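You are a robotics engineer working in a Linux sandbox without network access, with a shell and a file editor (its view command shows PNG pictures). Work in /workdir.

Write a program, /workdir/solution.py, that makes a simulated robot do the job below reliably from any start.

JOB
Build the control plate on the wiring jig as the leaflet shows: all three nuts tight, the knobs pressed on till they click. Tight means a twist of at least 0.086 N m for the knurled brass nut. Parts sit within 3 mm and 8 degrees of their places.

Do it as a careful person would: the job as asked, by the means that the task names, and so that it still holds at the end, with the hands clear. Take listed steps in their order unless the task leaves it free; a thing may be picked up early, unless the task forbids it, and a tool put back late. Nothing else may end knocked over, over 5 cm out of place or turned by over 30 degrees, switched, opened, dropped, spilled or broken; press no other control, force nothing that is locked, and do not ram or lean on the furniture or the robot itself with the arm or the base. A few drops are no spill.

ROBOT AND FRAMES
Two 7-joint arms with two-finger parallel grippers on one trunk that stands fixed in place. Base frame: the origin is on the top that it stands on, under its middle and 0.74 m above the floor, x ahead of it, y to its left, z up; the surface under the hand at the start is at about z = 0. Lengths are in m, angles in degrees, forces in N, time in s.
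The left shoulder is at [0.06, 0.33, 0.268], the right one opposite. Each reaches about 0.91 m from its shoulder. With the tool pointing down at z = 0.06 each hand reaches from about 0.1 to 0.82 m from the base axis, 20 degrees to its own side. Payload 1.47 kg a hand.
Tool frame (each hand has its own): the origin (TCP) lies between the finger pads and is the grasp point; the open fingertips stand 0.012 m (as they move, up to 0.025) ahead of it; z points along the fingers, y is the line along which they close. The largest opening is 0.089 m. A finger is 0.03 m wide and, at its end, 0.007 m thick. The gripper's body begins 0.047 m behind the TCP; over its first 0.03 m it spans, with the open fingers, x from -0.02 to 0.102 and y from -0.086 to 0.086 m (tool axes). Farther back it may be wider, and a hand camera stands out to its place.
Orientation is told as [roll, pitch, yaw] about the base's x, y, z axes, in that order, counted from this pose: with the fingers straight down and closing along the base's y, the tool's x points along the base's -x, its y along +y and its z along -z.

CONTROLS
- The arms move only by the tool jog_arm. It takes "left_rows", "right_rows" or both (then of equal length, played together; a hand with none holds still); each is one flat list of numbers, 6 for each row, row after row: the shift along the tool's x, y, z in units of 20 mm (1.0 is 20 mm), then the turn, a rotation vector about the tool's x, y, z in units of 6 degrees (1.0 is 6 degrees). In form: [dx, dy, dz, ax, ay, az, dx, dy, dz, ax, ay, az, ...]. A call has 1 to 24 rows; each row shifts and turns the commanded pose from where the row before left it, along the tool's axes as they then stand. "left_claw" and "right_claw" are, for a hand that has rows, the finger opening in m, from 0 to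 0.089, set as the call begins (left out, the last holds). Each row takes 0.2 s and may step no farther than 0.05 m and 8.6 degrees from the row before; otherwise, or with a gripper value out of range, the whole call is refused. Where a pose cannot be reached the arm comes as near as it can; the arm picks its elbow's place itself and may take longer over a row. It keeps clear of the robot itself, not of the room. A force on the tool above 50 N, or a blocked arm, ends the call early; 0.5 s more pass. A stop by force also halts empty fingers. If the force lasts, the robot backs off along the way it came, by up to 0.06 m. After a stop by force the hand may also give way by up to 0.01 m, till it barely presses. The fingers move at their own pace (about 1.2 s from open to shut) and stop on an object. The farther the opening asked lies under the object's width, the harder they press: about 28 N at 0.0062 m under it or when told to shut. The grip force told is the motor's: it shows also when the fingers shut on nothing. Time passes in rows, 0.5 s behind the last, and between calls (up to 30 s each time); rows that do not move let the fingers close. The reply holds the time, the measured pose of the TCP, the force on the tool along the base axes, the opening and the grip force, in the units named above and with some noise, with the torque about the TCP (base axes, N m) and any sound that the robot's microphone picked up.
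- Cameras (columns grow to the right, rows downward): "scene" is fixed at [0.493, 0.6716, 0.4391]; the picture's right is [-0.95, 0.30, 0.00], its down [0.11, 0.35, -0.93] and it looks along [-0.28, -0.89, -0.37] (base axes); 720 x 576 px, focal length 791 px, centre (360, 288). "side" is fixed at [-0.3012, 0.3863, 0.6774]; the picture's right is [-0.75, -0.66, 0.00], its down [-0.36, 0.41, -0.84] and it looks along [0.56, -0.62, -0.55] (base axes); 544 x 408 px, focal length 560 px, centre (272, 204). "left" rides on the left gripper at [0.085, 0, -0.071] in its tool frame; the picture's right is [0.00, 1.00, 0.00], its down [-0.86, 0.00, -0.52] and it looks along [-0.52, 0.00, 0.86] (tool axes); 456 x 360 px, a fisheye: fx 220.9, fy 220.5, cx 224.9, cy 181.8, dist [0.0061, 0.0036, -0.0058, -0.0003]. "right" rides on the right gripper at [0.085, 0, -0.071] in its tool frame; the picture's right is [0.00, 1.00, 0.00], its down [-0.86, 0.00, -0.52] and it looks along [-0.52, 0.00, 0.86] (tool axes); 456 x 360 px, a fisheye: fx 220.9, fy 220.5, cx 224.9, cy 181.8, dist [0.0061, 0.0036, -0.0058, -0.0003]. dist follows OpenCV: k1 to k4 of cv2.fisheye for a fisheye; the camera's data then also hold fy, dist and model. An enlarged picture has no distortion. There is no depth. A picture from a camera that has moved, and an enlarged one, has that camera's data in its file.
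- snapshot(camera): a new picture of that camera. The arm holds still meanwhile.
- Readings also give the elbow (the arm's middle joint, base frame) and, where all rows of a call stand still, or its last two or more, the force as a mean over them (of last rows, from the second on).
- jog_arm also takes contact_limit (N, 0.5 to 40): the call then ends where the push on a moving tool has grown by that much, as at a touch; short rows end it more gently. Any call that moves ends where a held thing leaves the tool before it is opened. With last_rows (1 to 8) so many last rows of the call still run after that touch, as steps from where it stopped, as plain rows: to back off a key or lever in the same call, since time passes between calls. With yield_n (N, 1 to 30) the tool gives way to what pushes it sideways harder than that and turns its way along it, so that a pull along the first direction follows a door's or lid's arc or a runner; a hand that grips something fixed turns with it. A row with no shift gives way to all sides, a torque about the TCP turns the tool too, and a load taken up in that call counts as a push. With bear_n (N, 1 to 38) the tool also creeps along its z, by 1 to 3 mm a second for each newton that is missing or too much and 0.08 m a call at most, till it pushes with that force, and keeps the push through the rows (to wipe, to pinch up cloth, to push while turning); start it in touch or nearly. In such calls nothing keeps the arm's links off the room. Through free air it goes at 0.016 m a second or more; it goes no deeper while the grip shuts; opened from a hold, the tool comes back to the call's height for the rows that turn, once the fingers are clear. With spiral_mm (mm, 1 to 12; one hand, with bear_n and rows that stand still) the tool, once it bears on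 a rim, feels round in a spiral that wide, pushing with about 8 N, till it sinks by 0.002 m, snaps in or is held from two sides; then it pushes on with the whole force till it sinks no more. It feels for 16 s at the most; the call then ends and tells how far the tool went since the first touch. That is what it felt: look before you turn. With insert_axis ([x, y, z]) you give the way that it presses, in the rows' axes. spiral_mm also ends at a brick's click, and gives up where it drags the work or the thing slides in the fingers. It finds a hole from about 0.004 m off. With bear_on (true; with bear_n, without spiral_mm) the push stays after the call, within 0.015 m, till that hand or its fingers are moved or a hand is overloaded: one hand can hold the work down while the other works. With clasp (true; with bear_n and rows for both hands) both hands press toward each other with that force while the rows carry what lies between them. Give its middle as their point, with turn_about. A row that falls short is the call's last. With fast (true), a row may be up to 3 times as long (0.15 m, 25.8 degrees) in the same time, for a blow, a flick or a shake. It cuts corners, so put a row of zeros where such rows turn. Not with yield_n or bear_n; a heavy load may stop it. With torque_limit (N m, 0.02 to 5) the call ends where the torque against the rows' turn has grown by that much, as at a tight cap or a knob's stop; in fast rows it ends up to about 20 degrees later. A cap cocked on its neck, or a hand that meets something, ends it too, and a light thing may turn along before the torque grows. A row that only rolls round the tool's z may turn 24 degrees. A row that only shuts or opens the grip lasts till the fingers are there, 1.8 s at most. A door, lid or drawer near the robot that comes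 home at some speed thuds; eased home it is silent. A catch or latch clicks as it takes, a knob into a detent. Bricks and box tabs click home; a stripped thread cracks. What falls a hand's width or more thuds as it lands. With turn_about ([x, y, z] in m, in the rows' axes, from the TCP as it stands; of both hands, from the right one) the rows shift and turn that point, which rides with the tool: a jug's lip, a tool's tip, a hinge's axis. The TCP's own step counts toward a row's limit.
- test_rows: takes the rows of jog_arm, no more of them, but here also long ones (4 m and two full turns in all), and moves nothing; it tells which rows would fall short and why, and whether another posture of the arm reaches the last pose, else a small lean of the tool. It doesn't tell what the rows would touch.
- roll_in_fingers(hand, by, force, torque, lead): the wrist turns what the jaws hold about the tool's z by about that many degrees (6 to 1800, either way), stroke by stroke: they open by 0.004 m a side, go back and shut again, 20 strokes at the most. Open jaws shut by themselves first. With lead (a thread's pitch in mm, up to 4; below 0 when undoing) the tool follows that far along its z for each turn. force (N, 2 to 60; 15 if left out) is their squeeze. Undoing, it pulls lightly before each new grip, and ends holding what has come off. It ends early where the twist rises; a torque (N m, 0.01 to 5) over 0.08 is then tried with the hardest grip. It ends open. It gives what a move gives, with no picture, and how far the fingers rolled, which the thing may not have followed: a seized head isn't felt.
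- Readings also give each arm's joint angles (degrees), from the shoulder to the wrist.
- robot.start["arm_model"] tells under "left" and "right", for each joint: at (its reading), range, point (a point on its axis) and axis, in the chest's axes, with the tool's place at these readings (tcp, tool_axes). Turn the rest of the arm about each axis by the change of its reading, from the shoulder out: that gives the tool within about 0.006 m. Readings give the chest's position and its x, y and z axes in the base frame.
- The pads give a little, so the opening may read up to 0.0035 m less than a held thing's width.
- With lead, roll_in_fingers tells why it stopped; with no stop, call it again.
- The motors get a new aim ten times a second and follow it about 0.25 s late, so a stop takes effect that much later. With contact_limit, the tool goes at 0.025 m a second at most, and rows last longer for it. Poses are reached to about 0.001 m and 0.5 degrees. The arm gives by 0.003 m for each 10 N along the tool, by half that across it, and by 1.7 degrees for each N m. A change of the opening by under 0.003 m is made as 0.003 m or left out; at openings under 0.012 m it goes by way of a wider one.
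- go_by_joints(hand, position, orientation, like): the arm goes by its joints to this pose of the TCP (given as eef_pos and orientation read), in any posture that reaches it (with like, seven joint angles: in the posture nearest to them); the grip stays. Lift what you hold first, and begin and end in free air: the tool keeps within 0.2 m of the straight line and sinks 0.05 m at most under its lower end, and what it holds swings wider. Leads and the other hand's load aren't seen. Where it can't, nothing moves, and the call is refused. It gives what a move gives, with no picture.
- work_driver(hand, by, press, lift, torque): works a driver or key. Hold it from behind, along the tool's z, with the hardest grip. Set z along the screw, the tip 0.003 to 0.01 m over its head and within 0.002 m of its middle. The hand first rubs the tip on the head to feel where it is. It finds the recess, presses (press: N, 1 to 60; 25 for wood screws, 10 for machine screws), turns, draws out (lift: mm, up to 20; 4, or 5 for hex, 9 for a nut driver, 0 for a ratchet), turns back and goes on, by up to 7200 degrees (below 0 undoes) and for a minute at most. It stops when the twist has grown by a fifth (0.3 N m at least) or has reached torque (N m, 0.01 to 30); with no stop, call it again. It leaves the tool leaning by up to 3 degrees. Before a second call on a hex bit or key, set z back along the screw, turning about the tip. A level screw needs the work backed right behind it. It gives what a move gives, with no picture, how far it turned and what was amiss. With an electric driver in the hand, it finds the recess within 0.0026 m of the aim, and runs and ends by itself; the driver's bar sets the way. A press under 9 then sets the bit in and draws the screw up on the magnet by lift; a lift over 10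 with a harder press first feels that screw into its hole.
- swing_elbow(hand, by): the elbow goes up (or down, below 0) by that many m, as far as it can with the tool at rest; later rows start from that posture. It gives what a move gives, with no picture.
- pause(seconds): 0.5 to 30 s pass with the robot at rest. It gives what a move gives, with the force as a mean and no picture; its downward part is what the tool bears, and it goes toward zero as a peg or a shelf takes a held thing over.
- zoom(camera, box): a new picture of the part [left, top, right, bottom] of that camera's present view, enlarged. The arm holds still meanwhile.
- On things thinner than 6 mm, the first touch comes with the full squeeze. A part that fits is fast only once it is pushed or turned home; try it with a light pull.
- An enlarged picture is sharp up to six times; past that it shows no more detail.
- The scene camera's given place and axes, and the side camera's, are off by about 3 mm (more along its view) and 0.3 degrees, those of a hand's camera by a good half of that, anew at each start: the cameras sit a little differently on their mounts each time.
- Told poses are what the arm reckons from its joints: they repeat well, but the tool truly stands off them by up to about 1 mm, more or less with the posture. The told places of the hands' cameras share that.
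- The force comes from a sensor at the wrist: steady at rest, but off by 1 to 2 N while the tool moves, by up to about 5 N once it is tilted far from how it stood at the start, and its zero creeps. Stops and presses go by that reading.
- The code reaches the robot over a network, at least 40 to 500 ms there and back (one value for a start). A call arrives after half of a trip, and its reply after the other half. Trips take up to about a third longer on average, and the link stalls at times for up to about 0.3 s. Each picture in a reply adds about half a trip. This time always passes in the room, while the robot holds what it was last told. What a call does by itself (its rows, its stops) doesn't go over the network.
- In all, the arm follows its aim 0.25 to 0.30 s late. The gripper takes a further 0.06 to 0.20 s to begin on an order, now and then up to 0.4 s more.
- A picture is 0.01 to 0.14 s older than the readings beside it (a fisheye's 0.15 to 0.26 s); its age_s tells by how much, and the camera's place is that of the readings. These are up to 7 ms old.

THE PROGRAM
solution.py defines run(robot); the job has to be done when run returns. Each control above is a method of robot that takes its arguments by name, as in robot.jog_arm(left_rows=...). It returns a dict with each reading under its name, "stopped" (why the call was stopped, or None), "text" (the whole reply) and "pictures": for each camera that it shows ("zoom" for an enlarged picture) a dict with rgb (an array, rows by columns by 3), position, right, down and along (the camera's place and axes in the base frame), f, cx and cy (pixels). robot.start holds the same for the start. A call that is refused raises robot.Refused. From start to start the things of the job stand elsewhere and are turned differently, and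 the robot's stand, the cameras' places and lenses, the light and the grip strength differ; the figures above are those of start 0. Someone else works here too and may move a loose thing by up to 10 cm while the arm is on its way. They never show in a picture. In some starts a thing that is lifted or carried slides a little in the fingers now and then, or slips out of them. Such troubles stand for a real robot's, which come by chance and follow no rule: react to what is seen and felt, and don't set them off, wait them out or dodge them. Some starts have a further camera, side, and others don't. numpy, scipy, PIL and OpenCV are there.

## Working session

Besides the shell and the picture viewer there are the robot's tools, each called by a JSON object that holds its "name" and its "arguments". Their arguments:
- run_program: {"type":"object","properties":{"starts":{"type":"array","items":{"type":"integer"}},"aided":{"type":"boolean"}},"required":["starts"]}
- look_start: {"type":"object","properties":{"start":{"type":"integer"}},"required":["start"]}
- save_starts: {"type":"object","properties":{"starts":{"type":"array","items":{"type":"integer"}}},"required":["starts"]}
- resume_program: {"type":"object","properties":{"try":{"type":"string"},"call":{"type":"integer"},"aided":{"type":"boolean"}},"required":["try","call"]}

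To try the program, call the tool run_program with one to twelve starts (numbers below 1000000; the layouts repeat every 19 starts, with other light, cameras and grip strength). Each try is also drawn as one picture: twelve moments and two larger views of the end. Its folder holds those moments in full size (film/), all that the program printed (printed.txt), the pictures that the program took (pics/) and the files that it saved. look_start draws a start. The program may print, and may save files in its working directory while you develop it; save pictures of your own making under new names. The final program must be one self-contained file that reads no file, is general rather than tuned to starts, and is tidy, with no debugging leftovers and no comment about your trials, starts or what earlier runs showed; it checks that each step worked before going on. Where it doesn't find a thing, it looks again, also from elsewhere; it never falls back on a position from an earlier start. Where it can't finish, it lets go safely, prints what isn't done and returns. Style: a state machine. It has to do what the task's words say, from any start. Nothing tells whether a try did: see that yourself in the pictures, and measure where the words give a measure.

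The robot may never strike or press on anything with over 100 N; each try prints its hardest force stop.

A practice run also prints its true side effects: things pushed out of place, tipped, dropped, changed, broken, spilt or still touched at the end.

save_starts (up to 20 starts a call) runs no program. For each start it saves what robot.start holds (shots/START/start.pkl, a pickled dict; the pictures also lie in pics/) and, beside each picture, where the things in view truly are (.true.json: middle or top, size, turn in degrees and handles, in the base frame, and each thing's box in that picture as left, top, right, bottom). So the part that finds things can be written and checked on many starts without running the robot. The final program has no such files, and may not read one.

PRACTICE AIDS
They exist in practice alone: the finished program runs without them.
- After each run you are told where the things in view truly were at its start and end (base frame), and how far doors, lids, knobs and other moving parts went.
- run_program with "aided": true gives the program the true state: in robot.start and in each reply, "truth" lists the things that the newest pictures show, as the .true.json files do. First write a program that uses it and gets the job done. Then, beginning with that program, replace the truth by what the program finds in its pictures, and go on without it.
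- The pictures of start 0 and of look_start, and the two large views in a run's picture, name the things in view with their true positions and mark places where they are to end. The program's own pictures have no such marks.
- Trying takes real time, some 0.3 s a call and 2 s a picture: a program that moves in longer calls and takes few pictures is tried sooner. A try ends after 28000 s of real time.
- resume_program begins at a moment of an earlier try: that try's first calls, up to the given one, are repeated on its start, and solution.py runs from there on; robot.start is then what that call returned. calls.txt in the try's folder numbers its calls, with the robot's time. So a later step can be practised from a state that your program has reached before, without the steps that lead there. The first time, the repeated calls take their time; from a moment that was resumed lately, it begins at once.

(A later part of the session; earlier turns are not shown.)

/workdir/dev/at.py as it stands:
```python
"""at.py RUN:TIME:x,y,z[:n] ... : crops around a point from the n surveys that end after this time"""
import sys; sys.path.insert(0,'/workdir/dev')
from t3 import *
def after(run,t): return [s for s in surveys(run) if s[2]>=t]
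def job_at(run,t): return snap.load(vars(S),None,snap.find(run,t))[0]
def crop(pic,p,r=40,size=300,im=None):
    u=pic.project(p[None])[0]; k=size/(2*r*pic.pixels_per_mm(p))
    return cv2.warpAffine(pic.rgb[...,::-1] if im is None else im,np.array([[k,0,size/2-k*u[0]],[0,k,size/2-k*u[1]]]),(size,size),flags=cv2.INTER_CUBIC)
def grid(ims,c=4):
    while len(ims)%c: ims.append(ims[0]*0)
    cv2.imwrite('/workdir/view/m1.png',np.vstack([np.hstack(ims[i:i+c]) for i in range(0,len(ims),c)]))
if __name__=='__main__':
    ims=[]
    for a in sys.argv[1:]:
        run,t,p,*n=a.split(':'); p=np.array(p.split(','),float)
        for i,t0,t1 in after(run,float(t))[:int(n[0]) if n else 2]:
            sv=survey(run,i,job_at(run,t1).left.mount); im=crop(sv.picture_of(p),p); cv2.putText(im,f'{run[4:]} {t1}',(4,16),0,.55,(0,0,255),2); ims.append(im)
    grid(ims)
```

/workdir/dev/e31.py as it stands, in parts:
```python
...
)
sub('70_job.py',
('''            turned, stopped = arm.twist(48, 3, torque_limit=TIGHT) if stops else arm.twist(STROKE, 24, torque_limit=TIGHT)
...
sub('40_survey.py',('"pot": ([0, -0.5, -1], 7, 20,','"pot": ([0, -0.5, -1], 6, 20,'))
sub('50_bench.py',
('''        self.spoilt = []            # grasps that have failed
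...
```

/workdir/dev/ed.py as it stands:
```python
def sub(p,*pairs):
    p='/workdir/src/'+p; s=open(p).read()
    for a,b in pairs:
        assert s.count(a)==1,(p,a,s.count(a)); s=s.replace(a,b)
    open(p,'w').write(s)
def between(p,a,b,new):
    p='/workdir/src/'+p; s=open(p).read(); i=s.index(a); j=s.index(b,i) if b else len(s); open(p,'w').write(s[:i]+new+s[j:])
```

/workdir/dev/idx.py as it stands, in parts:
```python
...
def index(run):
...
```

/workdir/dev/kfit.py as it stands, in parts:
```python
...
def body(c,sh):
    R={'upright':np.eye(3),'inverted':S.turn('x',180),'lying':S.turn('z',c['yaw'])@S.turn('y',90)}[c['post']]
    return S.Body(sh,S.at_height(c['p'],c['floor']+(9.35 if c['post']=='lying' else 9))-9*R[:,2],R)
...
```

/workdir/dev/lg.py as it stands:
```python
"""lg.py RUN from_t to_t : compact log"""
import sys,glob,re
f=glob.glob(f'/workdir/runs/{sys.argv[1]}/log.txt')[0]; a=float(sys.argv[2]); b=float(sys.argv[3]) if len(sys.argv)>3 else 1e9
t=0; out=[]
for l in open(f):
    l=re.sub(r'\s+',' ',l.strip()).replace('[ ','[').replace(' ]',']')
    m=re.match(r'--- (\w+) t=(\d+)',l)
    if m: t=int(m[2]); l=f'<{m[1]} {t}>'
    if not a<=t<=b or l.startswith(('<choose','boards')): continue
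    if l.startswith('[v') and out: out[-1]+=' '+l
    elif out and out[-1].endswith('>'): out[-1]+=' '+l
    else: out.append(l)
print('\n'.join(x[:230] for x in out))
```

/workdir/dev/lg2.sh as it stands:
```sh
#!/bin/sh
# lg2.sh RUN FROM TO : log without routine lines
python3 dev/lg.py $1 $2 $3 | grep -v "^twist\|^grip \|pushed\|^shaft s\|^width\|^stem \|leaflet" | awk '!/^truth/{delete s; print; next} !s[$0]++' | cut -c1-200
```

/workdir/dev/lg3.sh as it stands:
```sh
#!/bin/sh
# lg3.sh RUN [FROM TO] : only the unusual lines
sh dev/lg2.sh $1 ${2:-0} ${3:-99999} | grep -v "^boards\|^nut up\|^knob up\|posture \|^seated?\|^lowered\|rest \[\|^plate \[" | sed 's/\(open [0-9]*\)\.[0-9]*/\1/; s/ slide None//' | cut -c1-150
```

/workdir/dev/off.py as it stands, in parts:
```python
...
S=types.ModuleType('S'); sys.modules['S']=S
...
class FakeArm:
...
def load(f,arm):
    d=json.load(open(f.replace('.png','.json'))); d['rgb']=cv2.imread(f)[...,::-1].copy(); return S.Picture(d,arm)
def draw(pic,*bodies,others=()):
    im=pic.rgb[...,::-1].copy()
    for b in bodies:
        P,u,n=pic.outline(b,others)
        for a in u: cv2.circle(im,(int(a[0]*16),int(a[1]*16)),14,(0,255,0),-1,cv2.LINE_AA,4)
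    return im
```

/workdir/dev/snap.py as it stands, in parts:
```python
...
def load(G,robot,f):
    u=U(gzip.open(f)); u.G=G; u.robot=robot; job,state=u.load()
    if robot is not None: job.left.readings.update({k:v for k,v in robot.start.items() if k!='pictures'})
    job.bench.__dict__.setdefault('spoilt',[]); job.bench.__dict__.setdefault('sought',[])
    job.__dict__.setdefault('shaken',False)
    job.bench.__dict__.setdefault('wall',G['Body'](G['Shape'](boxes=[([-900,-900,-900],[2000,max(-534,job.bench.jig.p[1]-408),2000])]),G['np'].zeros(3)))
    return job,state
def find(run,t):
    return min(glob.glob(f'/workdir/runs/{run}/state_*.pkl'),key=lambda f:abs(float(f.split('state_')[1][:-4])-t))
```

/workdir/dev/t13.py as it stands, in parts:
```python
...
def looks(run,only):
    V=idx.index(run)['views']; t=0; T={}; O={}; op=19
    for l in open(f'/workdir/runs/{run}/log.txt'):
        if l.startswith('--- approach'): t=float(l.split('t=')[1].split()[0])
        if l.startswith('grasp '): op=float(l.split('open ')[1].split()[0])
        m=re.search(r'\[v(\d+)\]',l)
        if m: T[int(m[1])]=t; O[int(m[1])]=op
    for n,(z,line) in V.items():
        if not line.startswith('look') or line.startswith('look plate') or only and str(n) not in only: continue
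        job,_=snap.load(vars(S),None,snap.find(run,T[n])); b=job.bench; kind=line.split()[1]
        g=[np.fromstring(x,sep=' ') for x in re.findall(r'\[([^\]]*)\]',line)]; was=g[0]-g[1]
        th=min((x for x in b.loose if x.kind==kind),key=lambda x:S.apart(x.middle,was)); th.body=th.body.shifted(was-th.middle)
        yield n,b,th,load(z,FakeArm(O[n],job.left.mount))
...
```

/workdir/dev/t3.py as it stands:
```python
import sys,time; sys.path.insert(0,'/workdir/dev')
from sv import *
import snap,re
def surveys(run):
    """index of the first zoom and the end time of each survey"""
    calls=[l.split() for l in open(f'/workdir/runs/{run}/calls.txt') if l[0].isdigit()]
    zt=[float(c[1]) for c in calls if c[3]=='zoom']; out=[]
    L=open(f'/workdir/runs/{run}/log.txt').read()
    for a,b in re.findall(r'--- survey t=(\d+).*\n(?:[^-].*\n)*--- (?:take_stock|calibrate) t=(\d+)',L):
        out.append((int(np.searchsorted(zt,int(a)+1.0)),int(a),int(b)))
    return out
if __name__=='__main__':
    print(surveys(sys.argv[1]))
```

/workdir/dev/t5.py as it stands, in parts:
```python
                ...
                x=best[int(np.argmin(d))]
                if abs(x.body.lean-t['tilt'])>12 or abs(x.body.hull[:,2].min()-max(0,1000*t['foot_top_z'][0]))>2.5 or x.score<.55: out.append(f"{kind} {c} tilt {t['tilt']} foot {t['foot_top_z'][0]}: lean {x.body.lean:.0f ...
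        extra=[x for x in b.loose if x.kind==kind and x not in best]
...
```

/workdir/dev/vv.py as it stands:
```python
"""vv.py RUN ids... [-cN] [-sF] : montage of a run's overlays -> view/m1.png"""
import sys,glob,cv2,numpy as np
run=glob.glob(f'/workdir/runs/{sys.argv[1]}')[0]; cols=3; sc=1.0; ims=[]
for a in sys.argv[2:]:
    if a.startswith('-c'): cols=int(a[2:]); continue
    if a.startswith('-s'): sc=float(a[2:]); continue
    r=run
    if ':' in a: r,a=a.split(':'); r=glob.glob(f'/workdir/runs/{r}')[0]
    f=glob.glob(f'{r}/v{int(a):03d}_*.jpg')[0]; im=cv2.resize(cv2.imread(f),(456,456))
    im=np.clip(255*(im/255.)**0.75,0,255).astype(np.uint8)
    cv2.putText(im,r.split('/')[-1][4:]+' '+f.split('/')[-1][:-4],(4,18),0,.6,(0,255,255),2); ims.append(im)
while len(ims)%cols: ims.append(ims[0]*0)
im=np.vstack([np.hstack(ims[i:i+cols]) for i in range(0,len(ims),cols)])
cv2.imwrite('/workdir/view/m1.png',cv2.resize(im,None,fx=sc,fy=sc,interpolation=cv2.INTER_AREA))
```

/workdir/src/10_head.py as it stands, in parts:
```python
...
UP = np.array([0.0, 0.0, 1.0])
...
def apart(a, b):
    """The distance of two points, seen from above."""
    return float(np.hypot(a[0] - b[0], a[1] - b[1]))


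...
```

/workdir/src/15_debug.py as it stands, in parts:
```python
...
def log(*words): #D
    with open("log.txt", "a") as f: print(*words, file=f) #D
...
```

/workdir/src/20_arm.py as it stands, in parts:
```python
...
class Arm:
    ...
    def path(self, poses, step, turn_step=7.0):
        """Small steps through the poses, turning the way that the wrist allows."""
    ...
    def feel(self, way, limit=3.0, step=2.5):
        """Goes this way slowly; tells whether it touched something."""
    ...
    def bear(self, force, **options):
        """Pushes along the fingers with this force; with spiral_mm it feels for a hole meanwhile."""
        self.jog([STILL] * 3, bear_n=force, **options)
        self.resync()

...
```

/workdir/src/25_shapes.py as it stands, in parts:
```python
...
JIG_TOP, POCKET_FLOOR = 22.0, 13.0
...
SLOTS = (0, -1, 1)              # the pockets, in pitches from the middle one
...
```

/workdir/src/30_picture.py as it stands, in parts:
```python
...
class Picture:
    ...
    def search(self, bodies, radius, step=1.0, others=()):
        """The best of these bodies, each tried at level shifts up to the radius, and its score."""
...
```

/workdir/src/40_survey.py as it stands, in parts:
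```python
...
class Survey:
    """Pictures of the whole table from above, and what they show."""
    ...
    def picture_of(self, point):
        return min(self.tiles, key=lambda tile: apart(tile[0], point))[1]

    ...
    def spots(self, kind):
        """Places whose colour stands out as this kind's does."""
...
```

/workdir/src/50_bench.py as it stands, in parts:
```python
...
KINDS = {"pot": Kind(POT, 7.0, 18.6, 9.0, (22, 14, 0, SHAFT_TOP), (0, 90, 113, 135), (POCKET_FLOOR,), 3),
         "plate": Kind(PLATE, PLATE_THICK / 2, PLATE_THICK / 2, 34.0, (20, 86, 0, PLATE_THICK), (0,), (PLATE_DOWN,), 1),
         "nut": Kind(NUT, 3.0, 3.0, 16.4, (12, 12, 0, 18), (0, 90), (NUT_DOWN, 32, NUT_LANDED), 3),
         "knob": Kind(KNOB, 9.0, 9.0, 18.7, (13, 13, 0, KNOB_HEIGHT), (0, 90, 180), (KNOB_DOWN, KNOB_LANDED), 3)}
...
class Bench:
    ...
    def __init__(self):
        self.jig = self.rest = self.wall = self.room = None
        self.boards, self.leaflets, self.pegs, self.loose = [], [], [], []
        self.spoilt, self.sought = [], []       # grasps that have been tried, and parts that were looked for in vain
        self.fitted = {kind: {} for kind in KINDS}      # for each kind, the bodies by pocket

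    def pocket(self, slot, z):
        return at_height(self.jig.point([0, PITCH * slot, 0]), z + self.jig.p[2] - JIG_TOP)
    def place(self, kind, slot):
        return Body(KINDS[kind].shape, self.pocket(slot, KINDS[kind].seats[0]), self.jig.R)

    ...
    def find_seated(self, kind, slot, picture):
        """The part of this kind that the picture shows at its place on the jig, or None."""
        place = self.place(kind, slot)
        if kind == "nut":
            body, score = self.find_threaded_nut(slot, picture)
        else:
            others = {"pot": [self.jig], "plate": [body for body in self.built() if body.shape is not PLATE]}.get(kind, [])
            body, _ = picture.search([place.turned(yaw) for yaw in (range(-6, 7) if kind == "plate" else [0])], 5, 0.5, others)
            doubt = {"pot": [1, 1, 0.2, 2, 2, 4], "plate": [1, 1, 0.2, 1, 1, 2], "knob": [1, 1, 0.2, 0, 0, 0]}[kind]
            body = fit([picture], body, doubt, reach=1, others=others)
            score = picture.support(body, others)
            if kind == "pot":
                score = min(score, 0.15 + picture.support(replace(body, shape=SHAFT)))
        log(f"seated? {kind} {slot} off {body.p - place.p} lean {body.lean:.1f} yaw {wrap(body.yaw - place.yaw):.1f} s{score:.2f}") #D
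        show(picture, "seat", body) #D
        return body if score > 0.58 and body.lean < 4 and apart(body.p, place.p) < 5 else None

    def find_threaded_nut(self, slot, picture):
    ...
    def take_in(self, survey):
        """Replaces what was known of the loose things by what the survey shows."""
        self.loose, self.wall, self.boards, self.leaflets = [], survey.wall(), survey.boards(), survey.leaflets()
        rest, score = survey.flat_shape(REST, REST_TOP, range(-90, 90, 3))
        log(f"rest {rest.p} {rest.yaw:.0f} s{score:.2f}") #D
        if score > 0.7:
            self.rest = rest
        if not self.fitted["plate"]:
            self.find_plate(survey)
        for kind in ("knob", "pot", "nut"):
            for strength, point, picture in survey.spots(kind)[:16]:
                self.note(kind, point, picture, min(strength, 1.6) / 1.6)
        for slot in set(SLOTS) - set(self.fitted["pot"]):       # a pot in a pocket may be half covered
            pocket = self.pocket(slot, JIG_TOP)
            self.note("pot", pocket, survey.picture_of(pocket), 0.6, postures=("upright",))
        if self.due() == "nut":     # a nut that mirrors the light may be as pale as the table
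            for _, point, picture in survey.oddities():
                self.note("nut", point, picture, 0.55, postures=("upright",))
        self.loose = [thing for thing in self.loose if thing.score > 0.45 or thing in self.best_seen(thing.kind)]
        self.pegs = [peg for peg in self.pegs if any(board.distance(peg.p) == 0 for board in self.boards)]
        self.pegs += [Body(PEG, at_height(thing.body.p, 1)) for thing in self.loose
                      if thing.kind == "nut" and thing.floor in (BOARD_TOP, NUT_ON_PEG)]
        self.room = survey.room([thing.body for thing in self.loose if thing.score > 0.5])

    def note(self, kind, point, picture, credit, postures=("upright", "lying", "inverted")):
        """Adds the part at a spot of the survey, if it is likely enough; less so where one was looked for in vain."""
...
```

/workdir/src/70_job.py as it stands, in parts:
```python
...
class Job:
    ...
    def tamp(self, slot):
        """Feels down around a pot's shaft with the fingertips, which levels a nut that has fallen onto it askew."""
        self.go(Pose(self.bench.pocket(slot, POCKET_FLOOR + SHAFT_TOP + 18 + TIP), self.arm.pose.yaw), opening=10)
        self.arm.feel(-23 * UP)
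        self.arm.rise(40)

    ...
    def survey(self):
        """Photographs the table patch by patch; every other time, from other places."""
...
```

{"name": "resume_program", "arguments": {"try": "057_start85", "call": 674}}

```text
start 85: the program ran to its end; ended at 1462 s after 276 calls; force stops 0; side effects: none; picture: runs/060_start85/film.png
truly, at the start (base frame, m): control pot middle [0.379, 0.071, 0.017], turned 33.0 degrees; control pot middle [0.038, -0.108, 0.017], turned -110.0 degrees; control pot middle [0.192, -0.279, 0.017], turned -154.0 degrees; control plate middle [0.392, -0.138, 0.015], turned -98.0 degrees; knurled brass nut middle [0.336, -0.373, 0.024], turned 86.0 degrees; black dome knob middle [0.419, -0.441, 0.023], turned 4.0 degrees; knurled brass nut middle [0.386, -0.377, 0.024], turned 86.0 degrees; black dome knob middle [0.326, -0.282, 0.009], turned -163.0 degrees; knurled brass nut middle [0.436, -0.38, 0.024], turned 86.0 degrees; black dome knob middle [0.238, -0.41, 0.009], turned -159.0 degrees; control plate leaflet middle [0.591, -0.099, 0.133], turned -88.0 degrees; plate rest middle [0.392, -0.138, 0.007], turned -98.0 degrees; knob board middle [0.384, -0.405, 0.013], turned -94.0 degrees; pole piece middle [0.394, 0.196, 0.021], turned -90.0 degrees; pole piece middle [0.362, 0.196, 0.021], turned -90.0 degrees; pole piece middle [0.33, 0.196, 0.021], turned -90.0 degrees
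truly, at the end (base frame, m): control pot middle [0.299, -0.169, 0.03], turned -88.0 degrees; control pot middle [0.298, -0.124, 0.03], turned -90.0 degrees; control pot middle [0.299, -0.214, 0.03], turned -88.0 degrees; control plate middle [0.304, -0.169, 0.028], turned -90.0 degrees; knurled brass nut middle [0.304, -0.169, 0.037], turned 107.0 degrees; black dome knob middle [0.419, -0.441, 0.023], turned 4.0 degrees; knurled brass nut middle [0.36, 0.018, 0.003], turned -113.0 degrees; black dome knob middle [0.326, -0.282, 0.009], turned -163.0 degrees; knurled brass nut middle [0.436, -0.38, 0.024], turned 86.0 degrees; black dome knob middle [0.238, -0.41, 0.009], turned -159.0 degrees; pole piece middle [0.298, 0.196, 0.021], turned -90.0 degrees; plate rest middle [0.393, -0.138, 0.007], turned -98.0 degrees; pole piece middle [0.266, 0.196, 0.021], turned -90.0 degrees; pole piece middle [0.33, 0.196, 0.021], turned -90.0 degrees; pole piece middle [0.362, 0.196, 0.021], turned -90.0 degrees; pole piece middle [0.394, 0.196, 0.021], turned -90.0 degrees
Trouble in fit_nut: the pot's stem is not in sight
Trouble in set_down: the left arm was stopped: stopped in row 17 (left hand): the held thing left the tool; the commanded pose is now the measured one
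Trouble in fit_nut: the pot's stem is not in sight
Not done: 3 nuts not tight; 3 knobs not clicked
```

{"name": "resume_program", "arguments": {"try": "057_start87", "call": 660}}

```text
start 87: the program ran to its end; ended at 1247 s after 131 calls; force stops 0; side effects: none; picture: runs/061_start87/film.png
truly, at the start (base frame, m): control pot middle [0.139, -0.075, 0.017], turned -179.0 degrees; control pot middle [0.255, 0.007, 0.017], turned 103.0 degrees; control pot middle [0.304, 0.178, 0.017], turned 70.0 degrees; control plate middle [0.355, -0.063, 0.015], turned -77.0 degrees; knurled brass nut middle [0.226, -0.271, 0.024], turned 90.0 degrees; black dome knob middle [0.295, -0.315, 0.023], turned 70.0 degrees; knurled brass nut middle [0.276, -0.271, 0.024], turned 90.0 degrees; black dome knob middle [0.372, 0.082, 0.009], turned 163.0 degrees; knurled brass nut middle [0.326, -0.271, 0.024], turned 90.0 degrees; black dome knob middle [0.334, -0.422, 0.009], turned 34.0 degrees; control plate leaflet middle [0.571, -0.057, 0.133], turned -92.0 degrees; plate rest middle [0.355, -0.063, 0.007], turned -77.0 degrees; knob board middle [0.276, -0.299, 0.013], turned -90.0 degrees; pole piece middle [0.344, 0.246, 0.021], turned -90.0 degrees; pole piece middle [0.312, 0.246, 0.021], turned -90.0 degrees
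truly, at the end (base frame, m): control pot middle [0.25, -0.121, 0.03], turned -91.0 degrees; control pot middle [0.25, -0.074, 0.03], turned -90.0 degrees; control pot middle [0.249, -0.165, 0.03], turned -89.0 degrees; control plate middle [0.355, -0.063, 0.015], turned -77.0 degrees; knurled brass nut middle [0.226, -0.271, 0.024], turned 90.0 degrees; black dome knob middle [0.295, -0.315, 0.023], turned 70.0 degrees; knurled brass nut middle [0.276, -0.271, 0.024], turned 90.0 degrees; black dome knob middle [0.372, 0.082, 0.009], turned 163.0 degrees; knurled brass nut middle [0.326, -0.271, 0.024], turned 90.0 degrees; black dome knob middle [0.334, -0.422, 0.009], turned 34.0 degrees; plate rest middle [0.355, -0.063, 0.007], turned -77.0 degrees; control plate leaflet middle [0.571, -0.057, 0.133], turned -92.0 degrees; pole piece middle [0.28, 0.246, 0.021], turned -90.0 degrees; pole piece middle [0.312, 0.246, 0.021], turned -90.0 degrees; pole piece middle [0.248, 0.246, 0.021], turned -90.0 degrees; pole piece middle [0.344, 0.246, 0.021], turned -90.0 degrees
Not done: 1 plate not on the pots; 3 nuts not tight; 3 knobs not clicked
```

{"name": "resume_program", "arguments": {"try": "057_start78", "call": 888}}

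```text
start 78: the program ran to its end; ended at 1364 s after 165 calls; force stops 0; side effects: none; picture: runs/062_start78/film.png
truly, at the start (base frame, m): control pot middle [0.189, 0.064, 0.017], turned 96.0 degrees; control pot middle [0.28, 0.113, 0.017], turned -38.0 degrees; control pot middle [0.351, 0.098, 0.017], turned 17.0 degrees; control plate middle [0.401, -0.08, 0.015], turned -97.0 degrees; knurled brass nut middle [0.21, -0.218, 0.024], turned 62.0 degrees; black dome knob middle [0.415, -0.391, 0.009], turned 142.0 degrees; knurled brass nut middle [0.254, -0.242, 0.024], turned 62.0 degrees; black dome knob middle [0.168, -0.081, 0.009], turned -66.0 degrees; knurled brass nut middle [0.297, -0.266, 0.024], turned 62.0 degrees; black dome knob middle [0.422, 0.011, 0.009], turned 149.0 degrees; control plate leaflet middle [0.583, -0.059, 0.133], turned -91.0 degrees; knob board middle [0.24, -0.267, 0.013], turned -118.0 degrees; plate rest middle [0.401, -0.08, 0.007], turned -97.0 degrees; pole piece middle [0.394, 0.296, 0.021], turned -90.0 degrees; pole piece middle [0.362, 0.296, 0.021], turned -90.0 degrees; pole piece middle [0.33, 0.296, 0.021], turned -90.0 degrees
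truly, at the end (base frame, m): control pot middle [0.3, -0.025, 0.03], turned -91.0 degrees; control pot middle [0.3, -0.115, 0.03], turned -92.0 degrees; control pot middle [0.301, -0.07, 0.03], turned -91.0 degrees; control plate middle [0.306, -0.07, 0.028], turned -90.0 degrees; knurled brass nut middle [0.306, -0.071, 0.033], turned 78.0 degrees; black dome knob middle [0.415, -0.391, 0.009], turned 142.0 degrees; knurled brass nut middle [0.305, -0.025, 0.033], turned 75.0 degrees; black dome knob middle [0.168, -0.081, 0.009], turned -66.0 degrees; knurled brass nut middle [0.305, -0.116, 0.037], turned 105.0 degrees; black dome knob middle [0.422, 0.011, 0.009], turned 149.0 degrees; plate rest middle [0.401, -0.08, 0.007], turned -97.0 degrees; control plate leaflet middle [0.583, -0.059, 0.133], turned -91.0 degrees; knob board middle [0.24, -0.267, 0.013], turned -118.0 degrees; pole piece middle [0.298, 0.296, 0.021], turned -90.0 degrees; pole piece middle [0.266, 0.296, 0.021], turned -90.0 degrees; pole piece middle [0.33, 0.296, 0.021], turned -90.0 degrees
Not done: 1 nuts not tight; 3 knobs not clicked
```

```bash
cd /workdir; sh dev/lg3.sh 059_start88 | cut -c1-170 | grep -v "^plate up\|^knob" | head -60; echo; sh dev/lg2.sh 060_start85 0 9999 | cut -c1-170 | grep -v "plate up\|knob " | head -70
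```

```text
<recover 331> seated? pot -1 off [-4.5 2.2 -0.] lean 1.1 yaw -0.3 s0.36 [v001]
pot upright 0 [387.7 98.2 7.] yaw 128 floor 0 s0.74
nut lying 89 [251. -23.1 29.9] yaw -106 floor 22 s0.65
<approach 408> grasp left pot [387.7 98.2 38.9] yaw 30 tilt 0 open 19 cost 0.8
look pot lean 0 to 0 [388.1 97.9 7.] moved [0.4 -0.4 0.] yaw 129 floor 0 s0.82 [v004]
grasp left pot [388.1 97.9 38.9] yaw 30 tilt 0 open 19 cost 0.8
<take 427> at grasp off [0.2 -0.6 0.8]
<fit_pot 442> held [-0.1 -0.5 39.7] moved [-0. -0.5 -0.] lean 0.5 yaw -179.2 s0.82 [v005]
TROUBLE in fit_pot: something lies where the pot is to go
<recover 454> <set_down 456> set down at [361. 80. -0.4] lean 0 touch True
<recover 467> seated? pot -1 off [1.4 -0.8 0.] lean 1.0 yaw -1.7 s0.40 [v006]
pot upright 0 [361.6 78.9 7.] yaw -110 floor 0 s0.74
<approach 547> grasp left pot [361.6 78.9 38.9] yaw 75 tilt 0 open 19 cost 0.2
look pot lean 0 to 0 [361.8 79. 7.] moved [0.2 0.1 0.] yaw -110 floor 0 s0.83 [v009]
grasp left pot [361.8 79. 38.9] yaw 75 tilt 0 open 19 cost 0.0
<take 568> at grasp off [0.3 0.4 0.5]
<fit_pot 587> held [0.1 -0.8 39.2] moved [-0.3 -0.8 -0.] lean 0.6 yaw -179.8 s0.71 [v010]
TROUBLE in fit_pot: something lies where the pot is to go
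<recover 598> <set_down 600> set down at [360.4 80. 0.1] lean 0 touch True
<recover 613> seated? pot -1 off [1.6 -0.9 0.] lean 0.6 yaw -0.2 s0.42 [v011]
pot upright 0 [361.4 79. 7.] yaw -37 floor 0 s0.70
nut lying 89 [248.6 -35.8 29.9] yaw 179 floor 22 s0.74
<approach 692> grasp left pot [361.4 79. 38.9] yaw 135 tilt 0 open 19 cost 0.3
look pot lean 0 to 0 [361. 78.6 7.] moved [-0.5 -0.4 -0.] yaw -37 floor 0 s0.86 [v014]
grasp left pot [361. 78.6 38.9] yaw 135 tilt 0 open 19 cost 0.1
<take 718> at grasp off [0.1 0.3 0.7]
<fit_pot 736> held [-2.1 -0.9 39.6] moved [-2.2 -0.9 -0.] lean 1.8 yaw 179.3 s0.72 [v015]
TROUBLE in fit_pot: something lies where the pot is to go
<recover 749> <set_down 751> set down at [359.8 79.9 0.] lean 2 touch True
<recover 766> seated? pot -1 off [1.7 -0.8 0.] lean 0.5 yaw 0.2 s0.39 [v016]
pot upright 0 [361.8 78. 7.] yaw -21 floor 0 s0.72
nut lying 89 [248.5 -34.4 29.9] yaw -179 floor 22 s0.61
<approach 845> grasp left pot [361.8 78. 38.9] yaw 165 tilt 0 open 19 cost 0.4
look pot lean 0 to 0 [361.2 77.8 7.] moved [-0.6 -0.2 0.] yaw -20 floor 0 s0.78 [v019]
grasp left pot [361.2 77.8 38.9] yaw 165 tilt 0 open 19 cost 0.0
<take 873> at grasp off [0.6 1.1 0.7]
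<fit_pot 894> held [-2.6 -0.8 39.5] moved [-2.2 -0.8 -0.] lean 1.5 yaw 179.6 s0.77 [v020]
TROUBLE in fit_pot: something lies where the pot is to go
<recover 909> <set_down 910> set down at [360. 80. -0.3] lean 1 touch True
<recover 924> seated? pot -1 off [1.8 -0.9 -0.] lean 0.5 yaw -0.7 s0.42 [v021]
pot upright 0 [361.7 78.6 7.] yaw -37 floor 0 s0.70
nut lying 89 [248.8 -36. 29.9] yaw 180 floor 22 s0.72
<approach 1004> grasp left pot [361.7 78.6 38.9] yaw 105 tilt 0 open 19 cost 0.5
look pot lean 0 to 0 [361.7 78.7 7.] moved [0.1 0.2 -0.] yaw -37 floor 0 s0.85 [v024]
grasp left pot [361.7 78.7 38.9] yaw 105 tilt 0 open 19 cost 0.3
<take 1028> at grasp off [0.2 -0. 0.7]
<fit_pot 1049> held [-1.1 -0.2 39.5] moved [-1.1 -0.2 0.] lean 0.5 yaw 179.5 s0.73 [v025]
TROUBLE in fit_pot: something lies where the pot is to go
<give_up 1064>

<recover 1014> shaft s0.39
seated? nut 0 off [-1.3 6. 2.2] lean 0.0 yaw 179.9 s0.54 [v001]
seated? nut -1 off [-0.2 -5.7 8.5] lean 0.0 yaw 179.9 s0.30 [v002]
seated? nut 1 off [4.8 6.7 -2.3] lean 0.0 yaw 179.9 s0.15 [v003]
<survey 1048> posture [53.3 -14.3 1.5 106.9 0.3 87.5 -90.2] [289.2 2.5 380.1]
<take_stock 1097> rest [394.9 -135.9 14.1] -8 s0.94
nut upright 0 [436.9 -375.4 24.] yaw 0 floor 21 s0.65
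nut upright 0 [388.8 -371.7 24.] yaw 0 floor 21 s0.65
<approach 1097> grasp left nut [388.1 -374.4 50.4] yaw 75 tilt 22 open 25.664828809706236 cost 12.4 slide None
look nut lean 0 to 0 [386.9 -374.9 24.] moved [-1.9 -3.2 0.] yaw 0 floor 21 s0.89 [v004]
grasp left nut [386.2 -377.6 50.4] yaw 75 tilt 22 open 25.664828809706236 cost 12.2 slide None
<take 1128> at grasp off [0.1 0.3 -3.]
<set_down 1144> set down at [359.8 18.6 2.8] lean 0 touch True
<approach 1159> grasp left nut [359.8 18.6 26.6] yaw 90 tilt 0 open 25.670611202417717 cost 0.1 slide None
look nut lean 0 to 0 [361. 18.9 3.] moved [1.2 0.3 0.] yaw 0 floor 0 s0.93 [v005]
grasp left nut [361. 18.9 26.6] yaw 90 tilt 0 open 25.66482880970625 cost 0.0 slide None
<take 1164> at grasp off [-0.3 -0.4 -0.1]
<fit_nut 1176> held [-0.1 -0.8 26.6] moved [0.4 -0.8 -0.] lean 0.7 yaw 0.0 s0.95 [v006]
TROUBLE in fit_nut: the pot's stem is not in sight
<recover 1184> <set_down 1186> move stopped in row 17 (left hand): the held thing left the tool; the commanded pose is now the measured one [359.4 21.1 49.] [359.4 21.1 4
TROUBLE in set_down: the left arm was stopped: stopped in row 17 (left hand): the held thing left the tool; the commanded pose is now the measured one
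<recover 1191> shaft s0.50
seated? nut 0 off [-0.8 1.3 9.5] lean 0.0 yaw 179.9 s0.50 [v008]
seated? nut -1 off [-1.6 -6.4 9.] lean 0.0 yaw 179.9 s0.29 [v009]
seated? nut 1 off [-1.4 -5.9 9.5] lean 0.0 yaw 179.9 s0.28 [v010]
<survey 1228> posture [54.4 -14.4 0.5 107. 0.1 87.2 -90.] [289.4 1.9 380.1]
<take_stock 1277> rest [394.9 -136. 14.1] -8 s0.93
nut upright 0 [358.7 16.2 3.] yaw 0 floor 0 s0.85
nut upright 0 [437.2 -374.6 24.] yaw 0 floor 21 s0.57
<approach 1277> grasp left nut [358.7 16.2 26.6] yaw 30 tilt 0 open 25.66482880970623 cost 0.0 slide None
look nut lean 0 to 0 [358.6 15.3 3.] moved [-0.1 -1. 0.] yaw 0 floor 0 s0.87 [v011]
grasp left nut [358.6 15.3 26.6] yaw 30 tilt 0 open 25.66482880970623 cost 0.0 slide None
<take 1308> at grasp off [0.4 -0.5 -0.]
<fit_nut 1325> held [0. -0.6 26.6] moved [-0.1 -0.6 -0.] lean 1.0 yaw 60.3 s0.95 [v012]
TROUBLE in fit_nut: the pot's stem is not in sight
<recover 1331> <set_down 1333> set down at [361. 19.6 -0.2] lean 1 touch True
<recover 1344> shaft s0.96
seated? nut 0 off [-1.1 0.8 4.5] lean 0.0 yaw 179.9 s0.95 [v014]
seated? nut -1 off [-1.2 -5.9 8.7] lean 0.0 yaw 179.9 s0.33 [v015]
seated? nut 1 off [-0.1 -5.8 7.2] lean 0.0 yaw 179.9 s0.33 [v016]
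<survey 1381> posture [54.3 -14.3 0.5 106.9 0.2 87.3 -90.2] [289.8 2.1 380.3]
<take_stock 1431> rest [394.5 -136.1 14.1] -9 s0.93
nut upright 0 [438.4 -375.5 24.] yaw 0 floor 21 s0.61
nut upright 0 [361.7 19.7 3.] yaw 0 floor 0 s0.91
<retire 1431>
```

```bash
cd /workdir && python3 dev/vv.py 060_start85 1 7 8 13 14 -c5 -s0.55 && cp view/m1.png view/m2.png && python3 dev/vv.py 059_start88 1 6 11 16 -c4 -s0.66 && cp view/m1.png view/m3.png && python3 dev/at.py 059_start88:340:250,-26,30:4
```

```text
Traceback (most recent call last):
  File "/workdir/dev/at.py", line 17, in <module>
    sv=survey(run,i,job_at(run,t1).left.mount); im=crop(sv.picture_of(p),p); cv2.putText(im,f'{run[4:]} {t1}',(4,16),0,.55,(0,0,255),2); ims.append(im)
                                                        ~~~~~~~~~~~~~^^^
  File "src", line 765, in picture_of
ValueError: min() iterable argument is empty
```

View /workdir/view/m2.png

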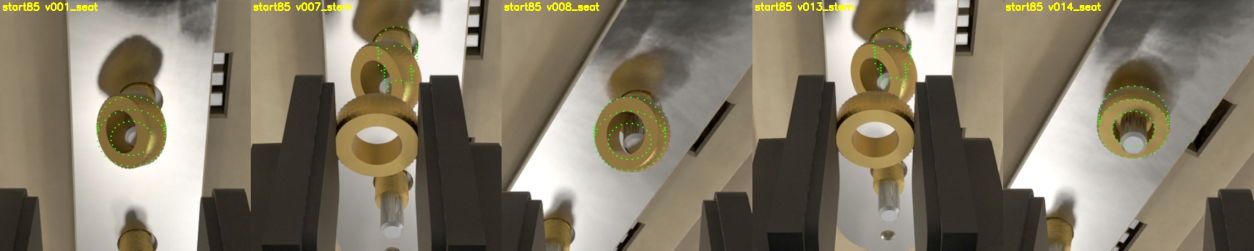

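View /workdir/view/m3.png

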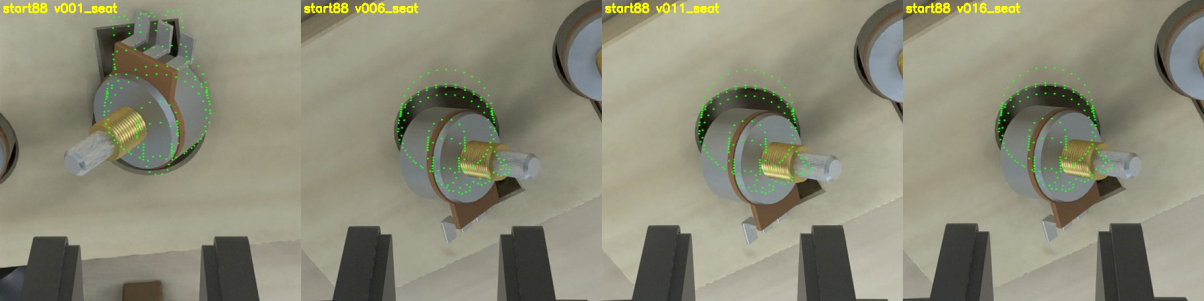

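View /workdir/view/m1.png

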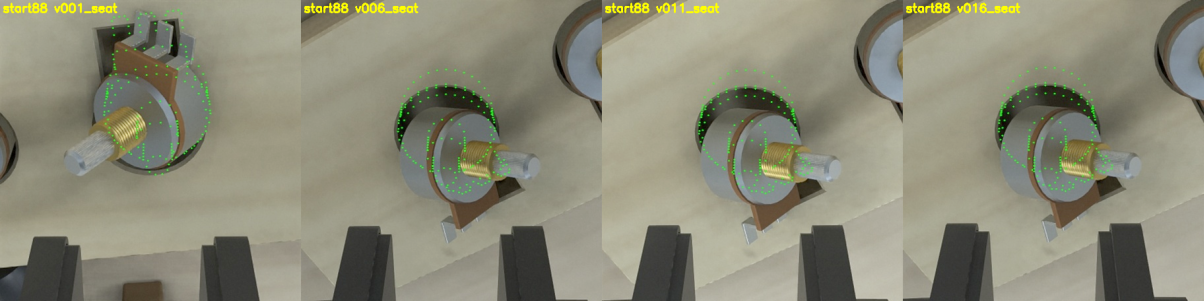

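```bash
cd /workdir && python3 - <<'E'
import sys; sys.path.insert(0,'dev')
from ed import *
sub('70_job.py',
('''        self.arm.feel(-23 * UP)
''','''        if self.arm.feel(-23 * UP):
            self.arm.bear(4, spiral_mm=2)
'''))
sub('50_bench.py',
('''        for kind in ("knob", "pot", "nut"):
            for strength, point, picture in survey.spots(kind)[:16]:
                self.note(kind, point, picture, min(strength, 1.6) / 1.6)
        for slot in set(SLOTS) - set(self.fitted["pot"]):       # a pot in a pocket may be half covered
            pocket = self.pocket(slot, JIG_TOP)
            self.note("pot", pocket, survey.picture_of(pocket), 0.6, postures=("upright",))
''','''        while self.close_ups:       # a pot may sit askew in a pocket, or half covered
            slot, picture = self.close_ups.popitem()
            self.note("pot", self.pocket(slot, JIG_TOP + 3), picture, 0.7)
        for kind in ("knob", "pot", "nut"):
            for strength, point, picture in survey.spots(kind)[:16]:
                self.note(kind, point, picture, min(strength, 1.6) / 1.6)
'''),
('''        self.fitted = {kind: {} for kind in KINDS}      # for each kind, the bodies by pocket
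''','''        self.fitted = {kind: {} for kind in KINDS}      # for each kind, the bodies by pocket
        self.close_ups = {}                     # the latest pictures of pockets in which no pot was seated
'''),
('''        return body if score > 0.58 and body.lean < 4 and apart(body.p, place.p) < 5 else None
''','''        if score > 0.58 and body.lean < 4 and apart(body.p, place.p) < 5:
            return body
        if kind == "pot":
            self.close_ups[slot] = picture
        return None
'''))
E
sed -i "s/job.__dict__.setdefault('shaken',False)/job.__dict__.setdefault('shaken',False); job.bench.__dict__.setdefault('close_ups',{})/" dev/snap.py
grep -n "picture_of" src/*.py; cat dev/idx.py; cat dev/sv.py
```

```text
src/40_survey.py:19:    def picture_of(self, point):
"""Maps overlays to the zoom pictures they were drawn on, and to their log lines."""
import glob,cv2,numpy as np,re,os,pickle
def index(run):
    d=f'/workdir/runs/{run}'; c=d+'/idx.pkl'
    if os.path.exists(c): return pickle.load(open(c,'rb'))
    Z=sorted(glob.glob(d+'/pics/*_zoom.png')); small=np.array([cv2.resize(cv2.imread(z),(32,32),interpolation=cv2.INTER_AREA).astype(float) for z in Z])
    L=open(d+'/log.txt').read().splitlines(); out={}
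    for f in sorted(glob.glob(d+'/v*.jpg')):
        n=int(os.path.basename(f)[1:4]); s=cv2.resize(cv2.imread(f),(32,32),interpolation=cv2.INTER_AREA).astype(float)
        k=np.median(abs(small-s).reshape(len(Z),-1),1)+0.2*np.mean(abs(small-s).reshape(len(Z),-1),1)
        i=[j for j,l in enumerate(L) if f'[v{n:03d}]' in l][0]
        out[n]=(Z[int(k.argmin())],L[i-1].strip())
    if not any(l.startswith('jig ') for l in L): return dict(views=out)
    jig=[l for l in L if l.startswith('jig ')][-1]
    g=re.findall(r'\[([^\]]*)\]',jig); mount=np.r_[np.fromstring(g[2],sep=' '),np.radians(np.fromstring(g[3],sep=' '))]
    r=dict(views=out,mount=mount,jig=np.fromstring(g[0],sep=' '),jigyaw=float(re.search(r'\] (-?[\d.]+) s',jig)[1]))
    pickle.dump(r,open(c,'wb')); return r
"""sv.py RUN:first_zoom_index ... : survey mosaics"""
import sys; sys.path.insert(0,'/workdir/dev')
from off import *
def survey(run,i,mount=None):
    F=sorted(glob.glob(glob.glob(f'/workdir/runs/{run}')[0]+'/pics/*_zoom.png'),key=lambda f:int(f.split('/')[-1].split('_')[0])); arm=FakeArm(0,mount)
    M=[m for m,_ in S.survey_poses(False)]
    return S.Survey(list(zip(M,[load(f,arm) for f in F[i:i+len(M)]])))
def mosaic(sv):
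    whole=np.zeros(S.MAP_SIZE+(3,),np.float32)
    for p,w,logs,shown in sv.patches(0): whole[w][shown]=np.exp(logs[shown])-10
    return np.clip(255*(np.clip(whole[...,::-1],0,255)/255)**.75,0,255).astype(np.uint8)[::-1,::-1].copy()
if __name__=='__main__':
    ims=[mosaic(survey(a.split(':')[0],int(a.split(':')[1]))) for a in sys.argv[1:]]
    if len(ims)%2 and len(ims)>1: ims.append(ims[0]*0)
    im=np.vstack([np.hstack(ims[i:i+2]) for i in range(0,len(ims),2)]); k=.75 if len(ims)>1 else 1
    cv2.imwrite('view/m1.png',cv2.resize(im,None,fx=k,fy=k,interpolation=cv2.INTER_AREA))
```

```bash
cd /workdir && python3 - <<'E'
import sys; sys.path.insert(0,'dev')
from ed import *
sub('40_survey.py',('''    def picture_of(self, point):
        return min(self.tiles, key=lambda tile: apart(tile[0], point))[1]

''',''))
E
cat >> dev/sv.py <<'E'
S.Survey.picture_of=lambda self,point:min(self.tiles,key=lambda tile:S.apart(tile[0],point))[1]
E
cat > dev/t15.py <<'E'
"""t15.py RUN[:id..] : close-ups of pockets without a seated pot"""
import sys,time,os,re; sys.path.insert(0,'/workdir/dev')
from t3 import *
import idx
S.log=lambda *a:None
ims=[]
for run in sys.argv[1:]:
    run,*only=run.split(':'); V=idx.index(run)['views']; t=0; T={}
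    for l in open(f'/workdir/runs/{run}/log.txt'):
        if l.startswith('--- '): t=float(l.split('t=')[1].split()[0]); st=l.split()[1]
        m=re.search(r'\[v(\d+)\]',l)
        if m: T[int(m[1])]=t,st
    for n,(z,line) in V.items():
        if not line.startswith('seated? pot') or T[n][1]!='recover' or float(line.split(' s')[-1])>0.58 or only and str(n) not in only: continue
        job,_=snap.load(vars(S),None,snap.find(run,T[n][0])); b=job.bench; slot=int(line.split()[2]); b.loose=[]; b.fitted['pot'].pop(slot,None)
        pic=load(z,FakeArm(19,job.left.mount)); t0=time.time()
        b.note('pot',b.pocket(slot,25),pic,1.0)
        print(run,n,slot,f'{time.time()-t0:.0f}s',[(x.middle-b.pocket(slot,0),round(x.body.lean),x.floor,round(x.score,2)) for x in b.loose]); sys.stdout.flush()
        im=draw(pic,*[x.body for x in b.loose]); cv2.putText(im,f'{run[4:]} {n} '+' '.join(f'{x.score:.2f}' for x in b.loose),(4,22),0,.8,(0,0,255),2); ims.append(cv2.resize(im,(200,200)))
while len(ims)%6: ims.append(ims[0]*0)
cv2.imwrite('/workdir/view/m1.png',np.vstack([np.hstack(ims[i:i+6]) for i in range(0,len(ims),6)]))
E
timeout 570 python3 dev/t15.py 057_start88 059_start88:6:11 057_start87:5:6:9:10:13:17:22:27:38:42 056_start72 057_start92
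```

```text
057_start88 2 0 7s [(array([-1.35, -1.04, 28.32]), 58, 15.5, 0.39)]
057_start88 3 -1 7s [(array([-1.48, -1.49, 29.31]), 65, 15.5, 0.4)]
057_start88 4 1 6s [(array([-1.47, -1.19, 29.28]), 65, 15.5, 0.36)]
057_start88 9 -1 7s [(array([-5.52,  0.35, 28.01]), 36, 15.5, 0.66)]
057_start88 10 1 7s [(array([-5.93,  0.85, 29.04]), 0, 22.0, 0.35)]
057_start88 15 1 7s [(array([ 1.7 , -1.21, 27.76]), 40, 15.5, 0.33)]
057_start88 18 1 6s [(array([-0.96, -1.78, 29.34]), 64, 15.5, 0.38)]
059_start88 6 -1 6s [(array([-3.56,  0.04, 28.15]), 52, 13.0, 0.68)]
059_start88 11 -1 6s [(array([-4.4 ,  0.51, 26.64]), 50, 13.0, 0.74)]
057_start87 5 -1 7s [(array([ 1.19, -1.51, 25.88]), 30, 13.0, 0.35)]
057_start87 6 1 7s [(array([ 1.48, -2.76, 28.2 ]), 33, 15.5, 0.35)]
057_start87 9 -1 8s [(array([-0.24,  3.73, 25.05]), 42, 13.0, 0.75)]
057_start87 10 1 8s [(array([-2.85, -1.12, 28.74]), 54, 15.5, 0.35)]
057_start87 13 -1 8s [(array([-0.34,  3.66, 25.04]), 42, 13.0, 0.46)]
057_start87 17 -1 7s [(array([-3.39, -0.41, 23.59]), 22, 13.0, 0.5)]
057_start87 22 -1 7s [(array([-1.52,  2.63, 25.49]), 36, 13.0, 0.46)]
057_start87 27 -1 8s [(array([-1.76,  3.01, 25.28]), 39, 13.0, 0.48)]
057_start87 38 1 8s []
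057_start87 42 1 9s []
056_start72 11 1 7s [(array([ 1.74, -0.78, 27.68]), 40, 15.5, 0.34)]
056_start72 15 1 7s []
057_start92 18 0 8s [(array([ 4.74, -8.83, 34.03]), 91, 22.0, 0.57)]
057_start92 19 -1 8s [(array([ 3.98, -9.38, 34.13]), 90, 22.0, 0.62)]
057_start92 20 1 8s [(array([-0.91,  0.85, 20.03]), 2, 13.0, 0.53)]
057_start92 28 0 9s [(array([-1.64,  0.38, 20.04]), 1, 13.0, 0.51)]
057_start92 29 -1 7s [(array([ 4.08, -9.17, 34.09]), 90, 22.0, 0.61)]
057_start92 30 1 8s [(array([-1.04,  0.58, 20.03]), 2, 13.0, 0.51)]
057_start92 38 0 9s [(array([-0.52, -2.13, 29.15]), 50, 15.5, 0.36)]
057_start92 39 -1 8s [(array([ 3.93, -9.42, 34.12]), 90, 22.0, 0.61)]
057_start92 40 1 8s [(array([-0.99,  0.71, 20.03]), 2, 13.0, 0.52)]
057_start92 43 0 7s []
```

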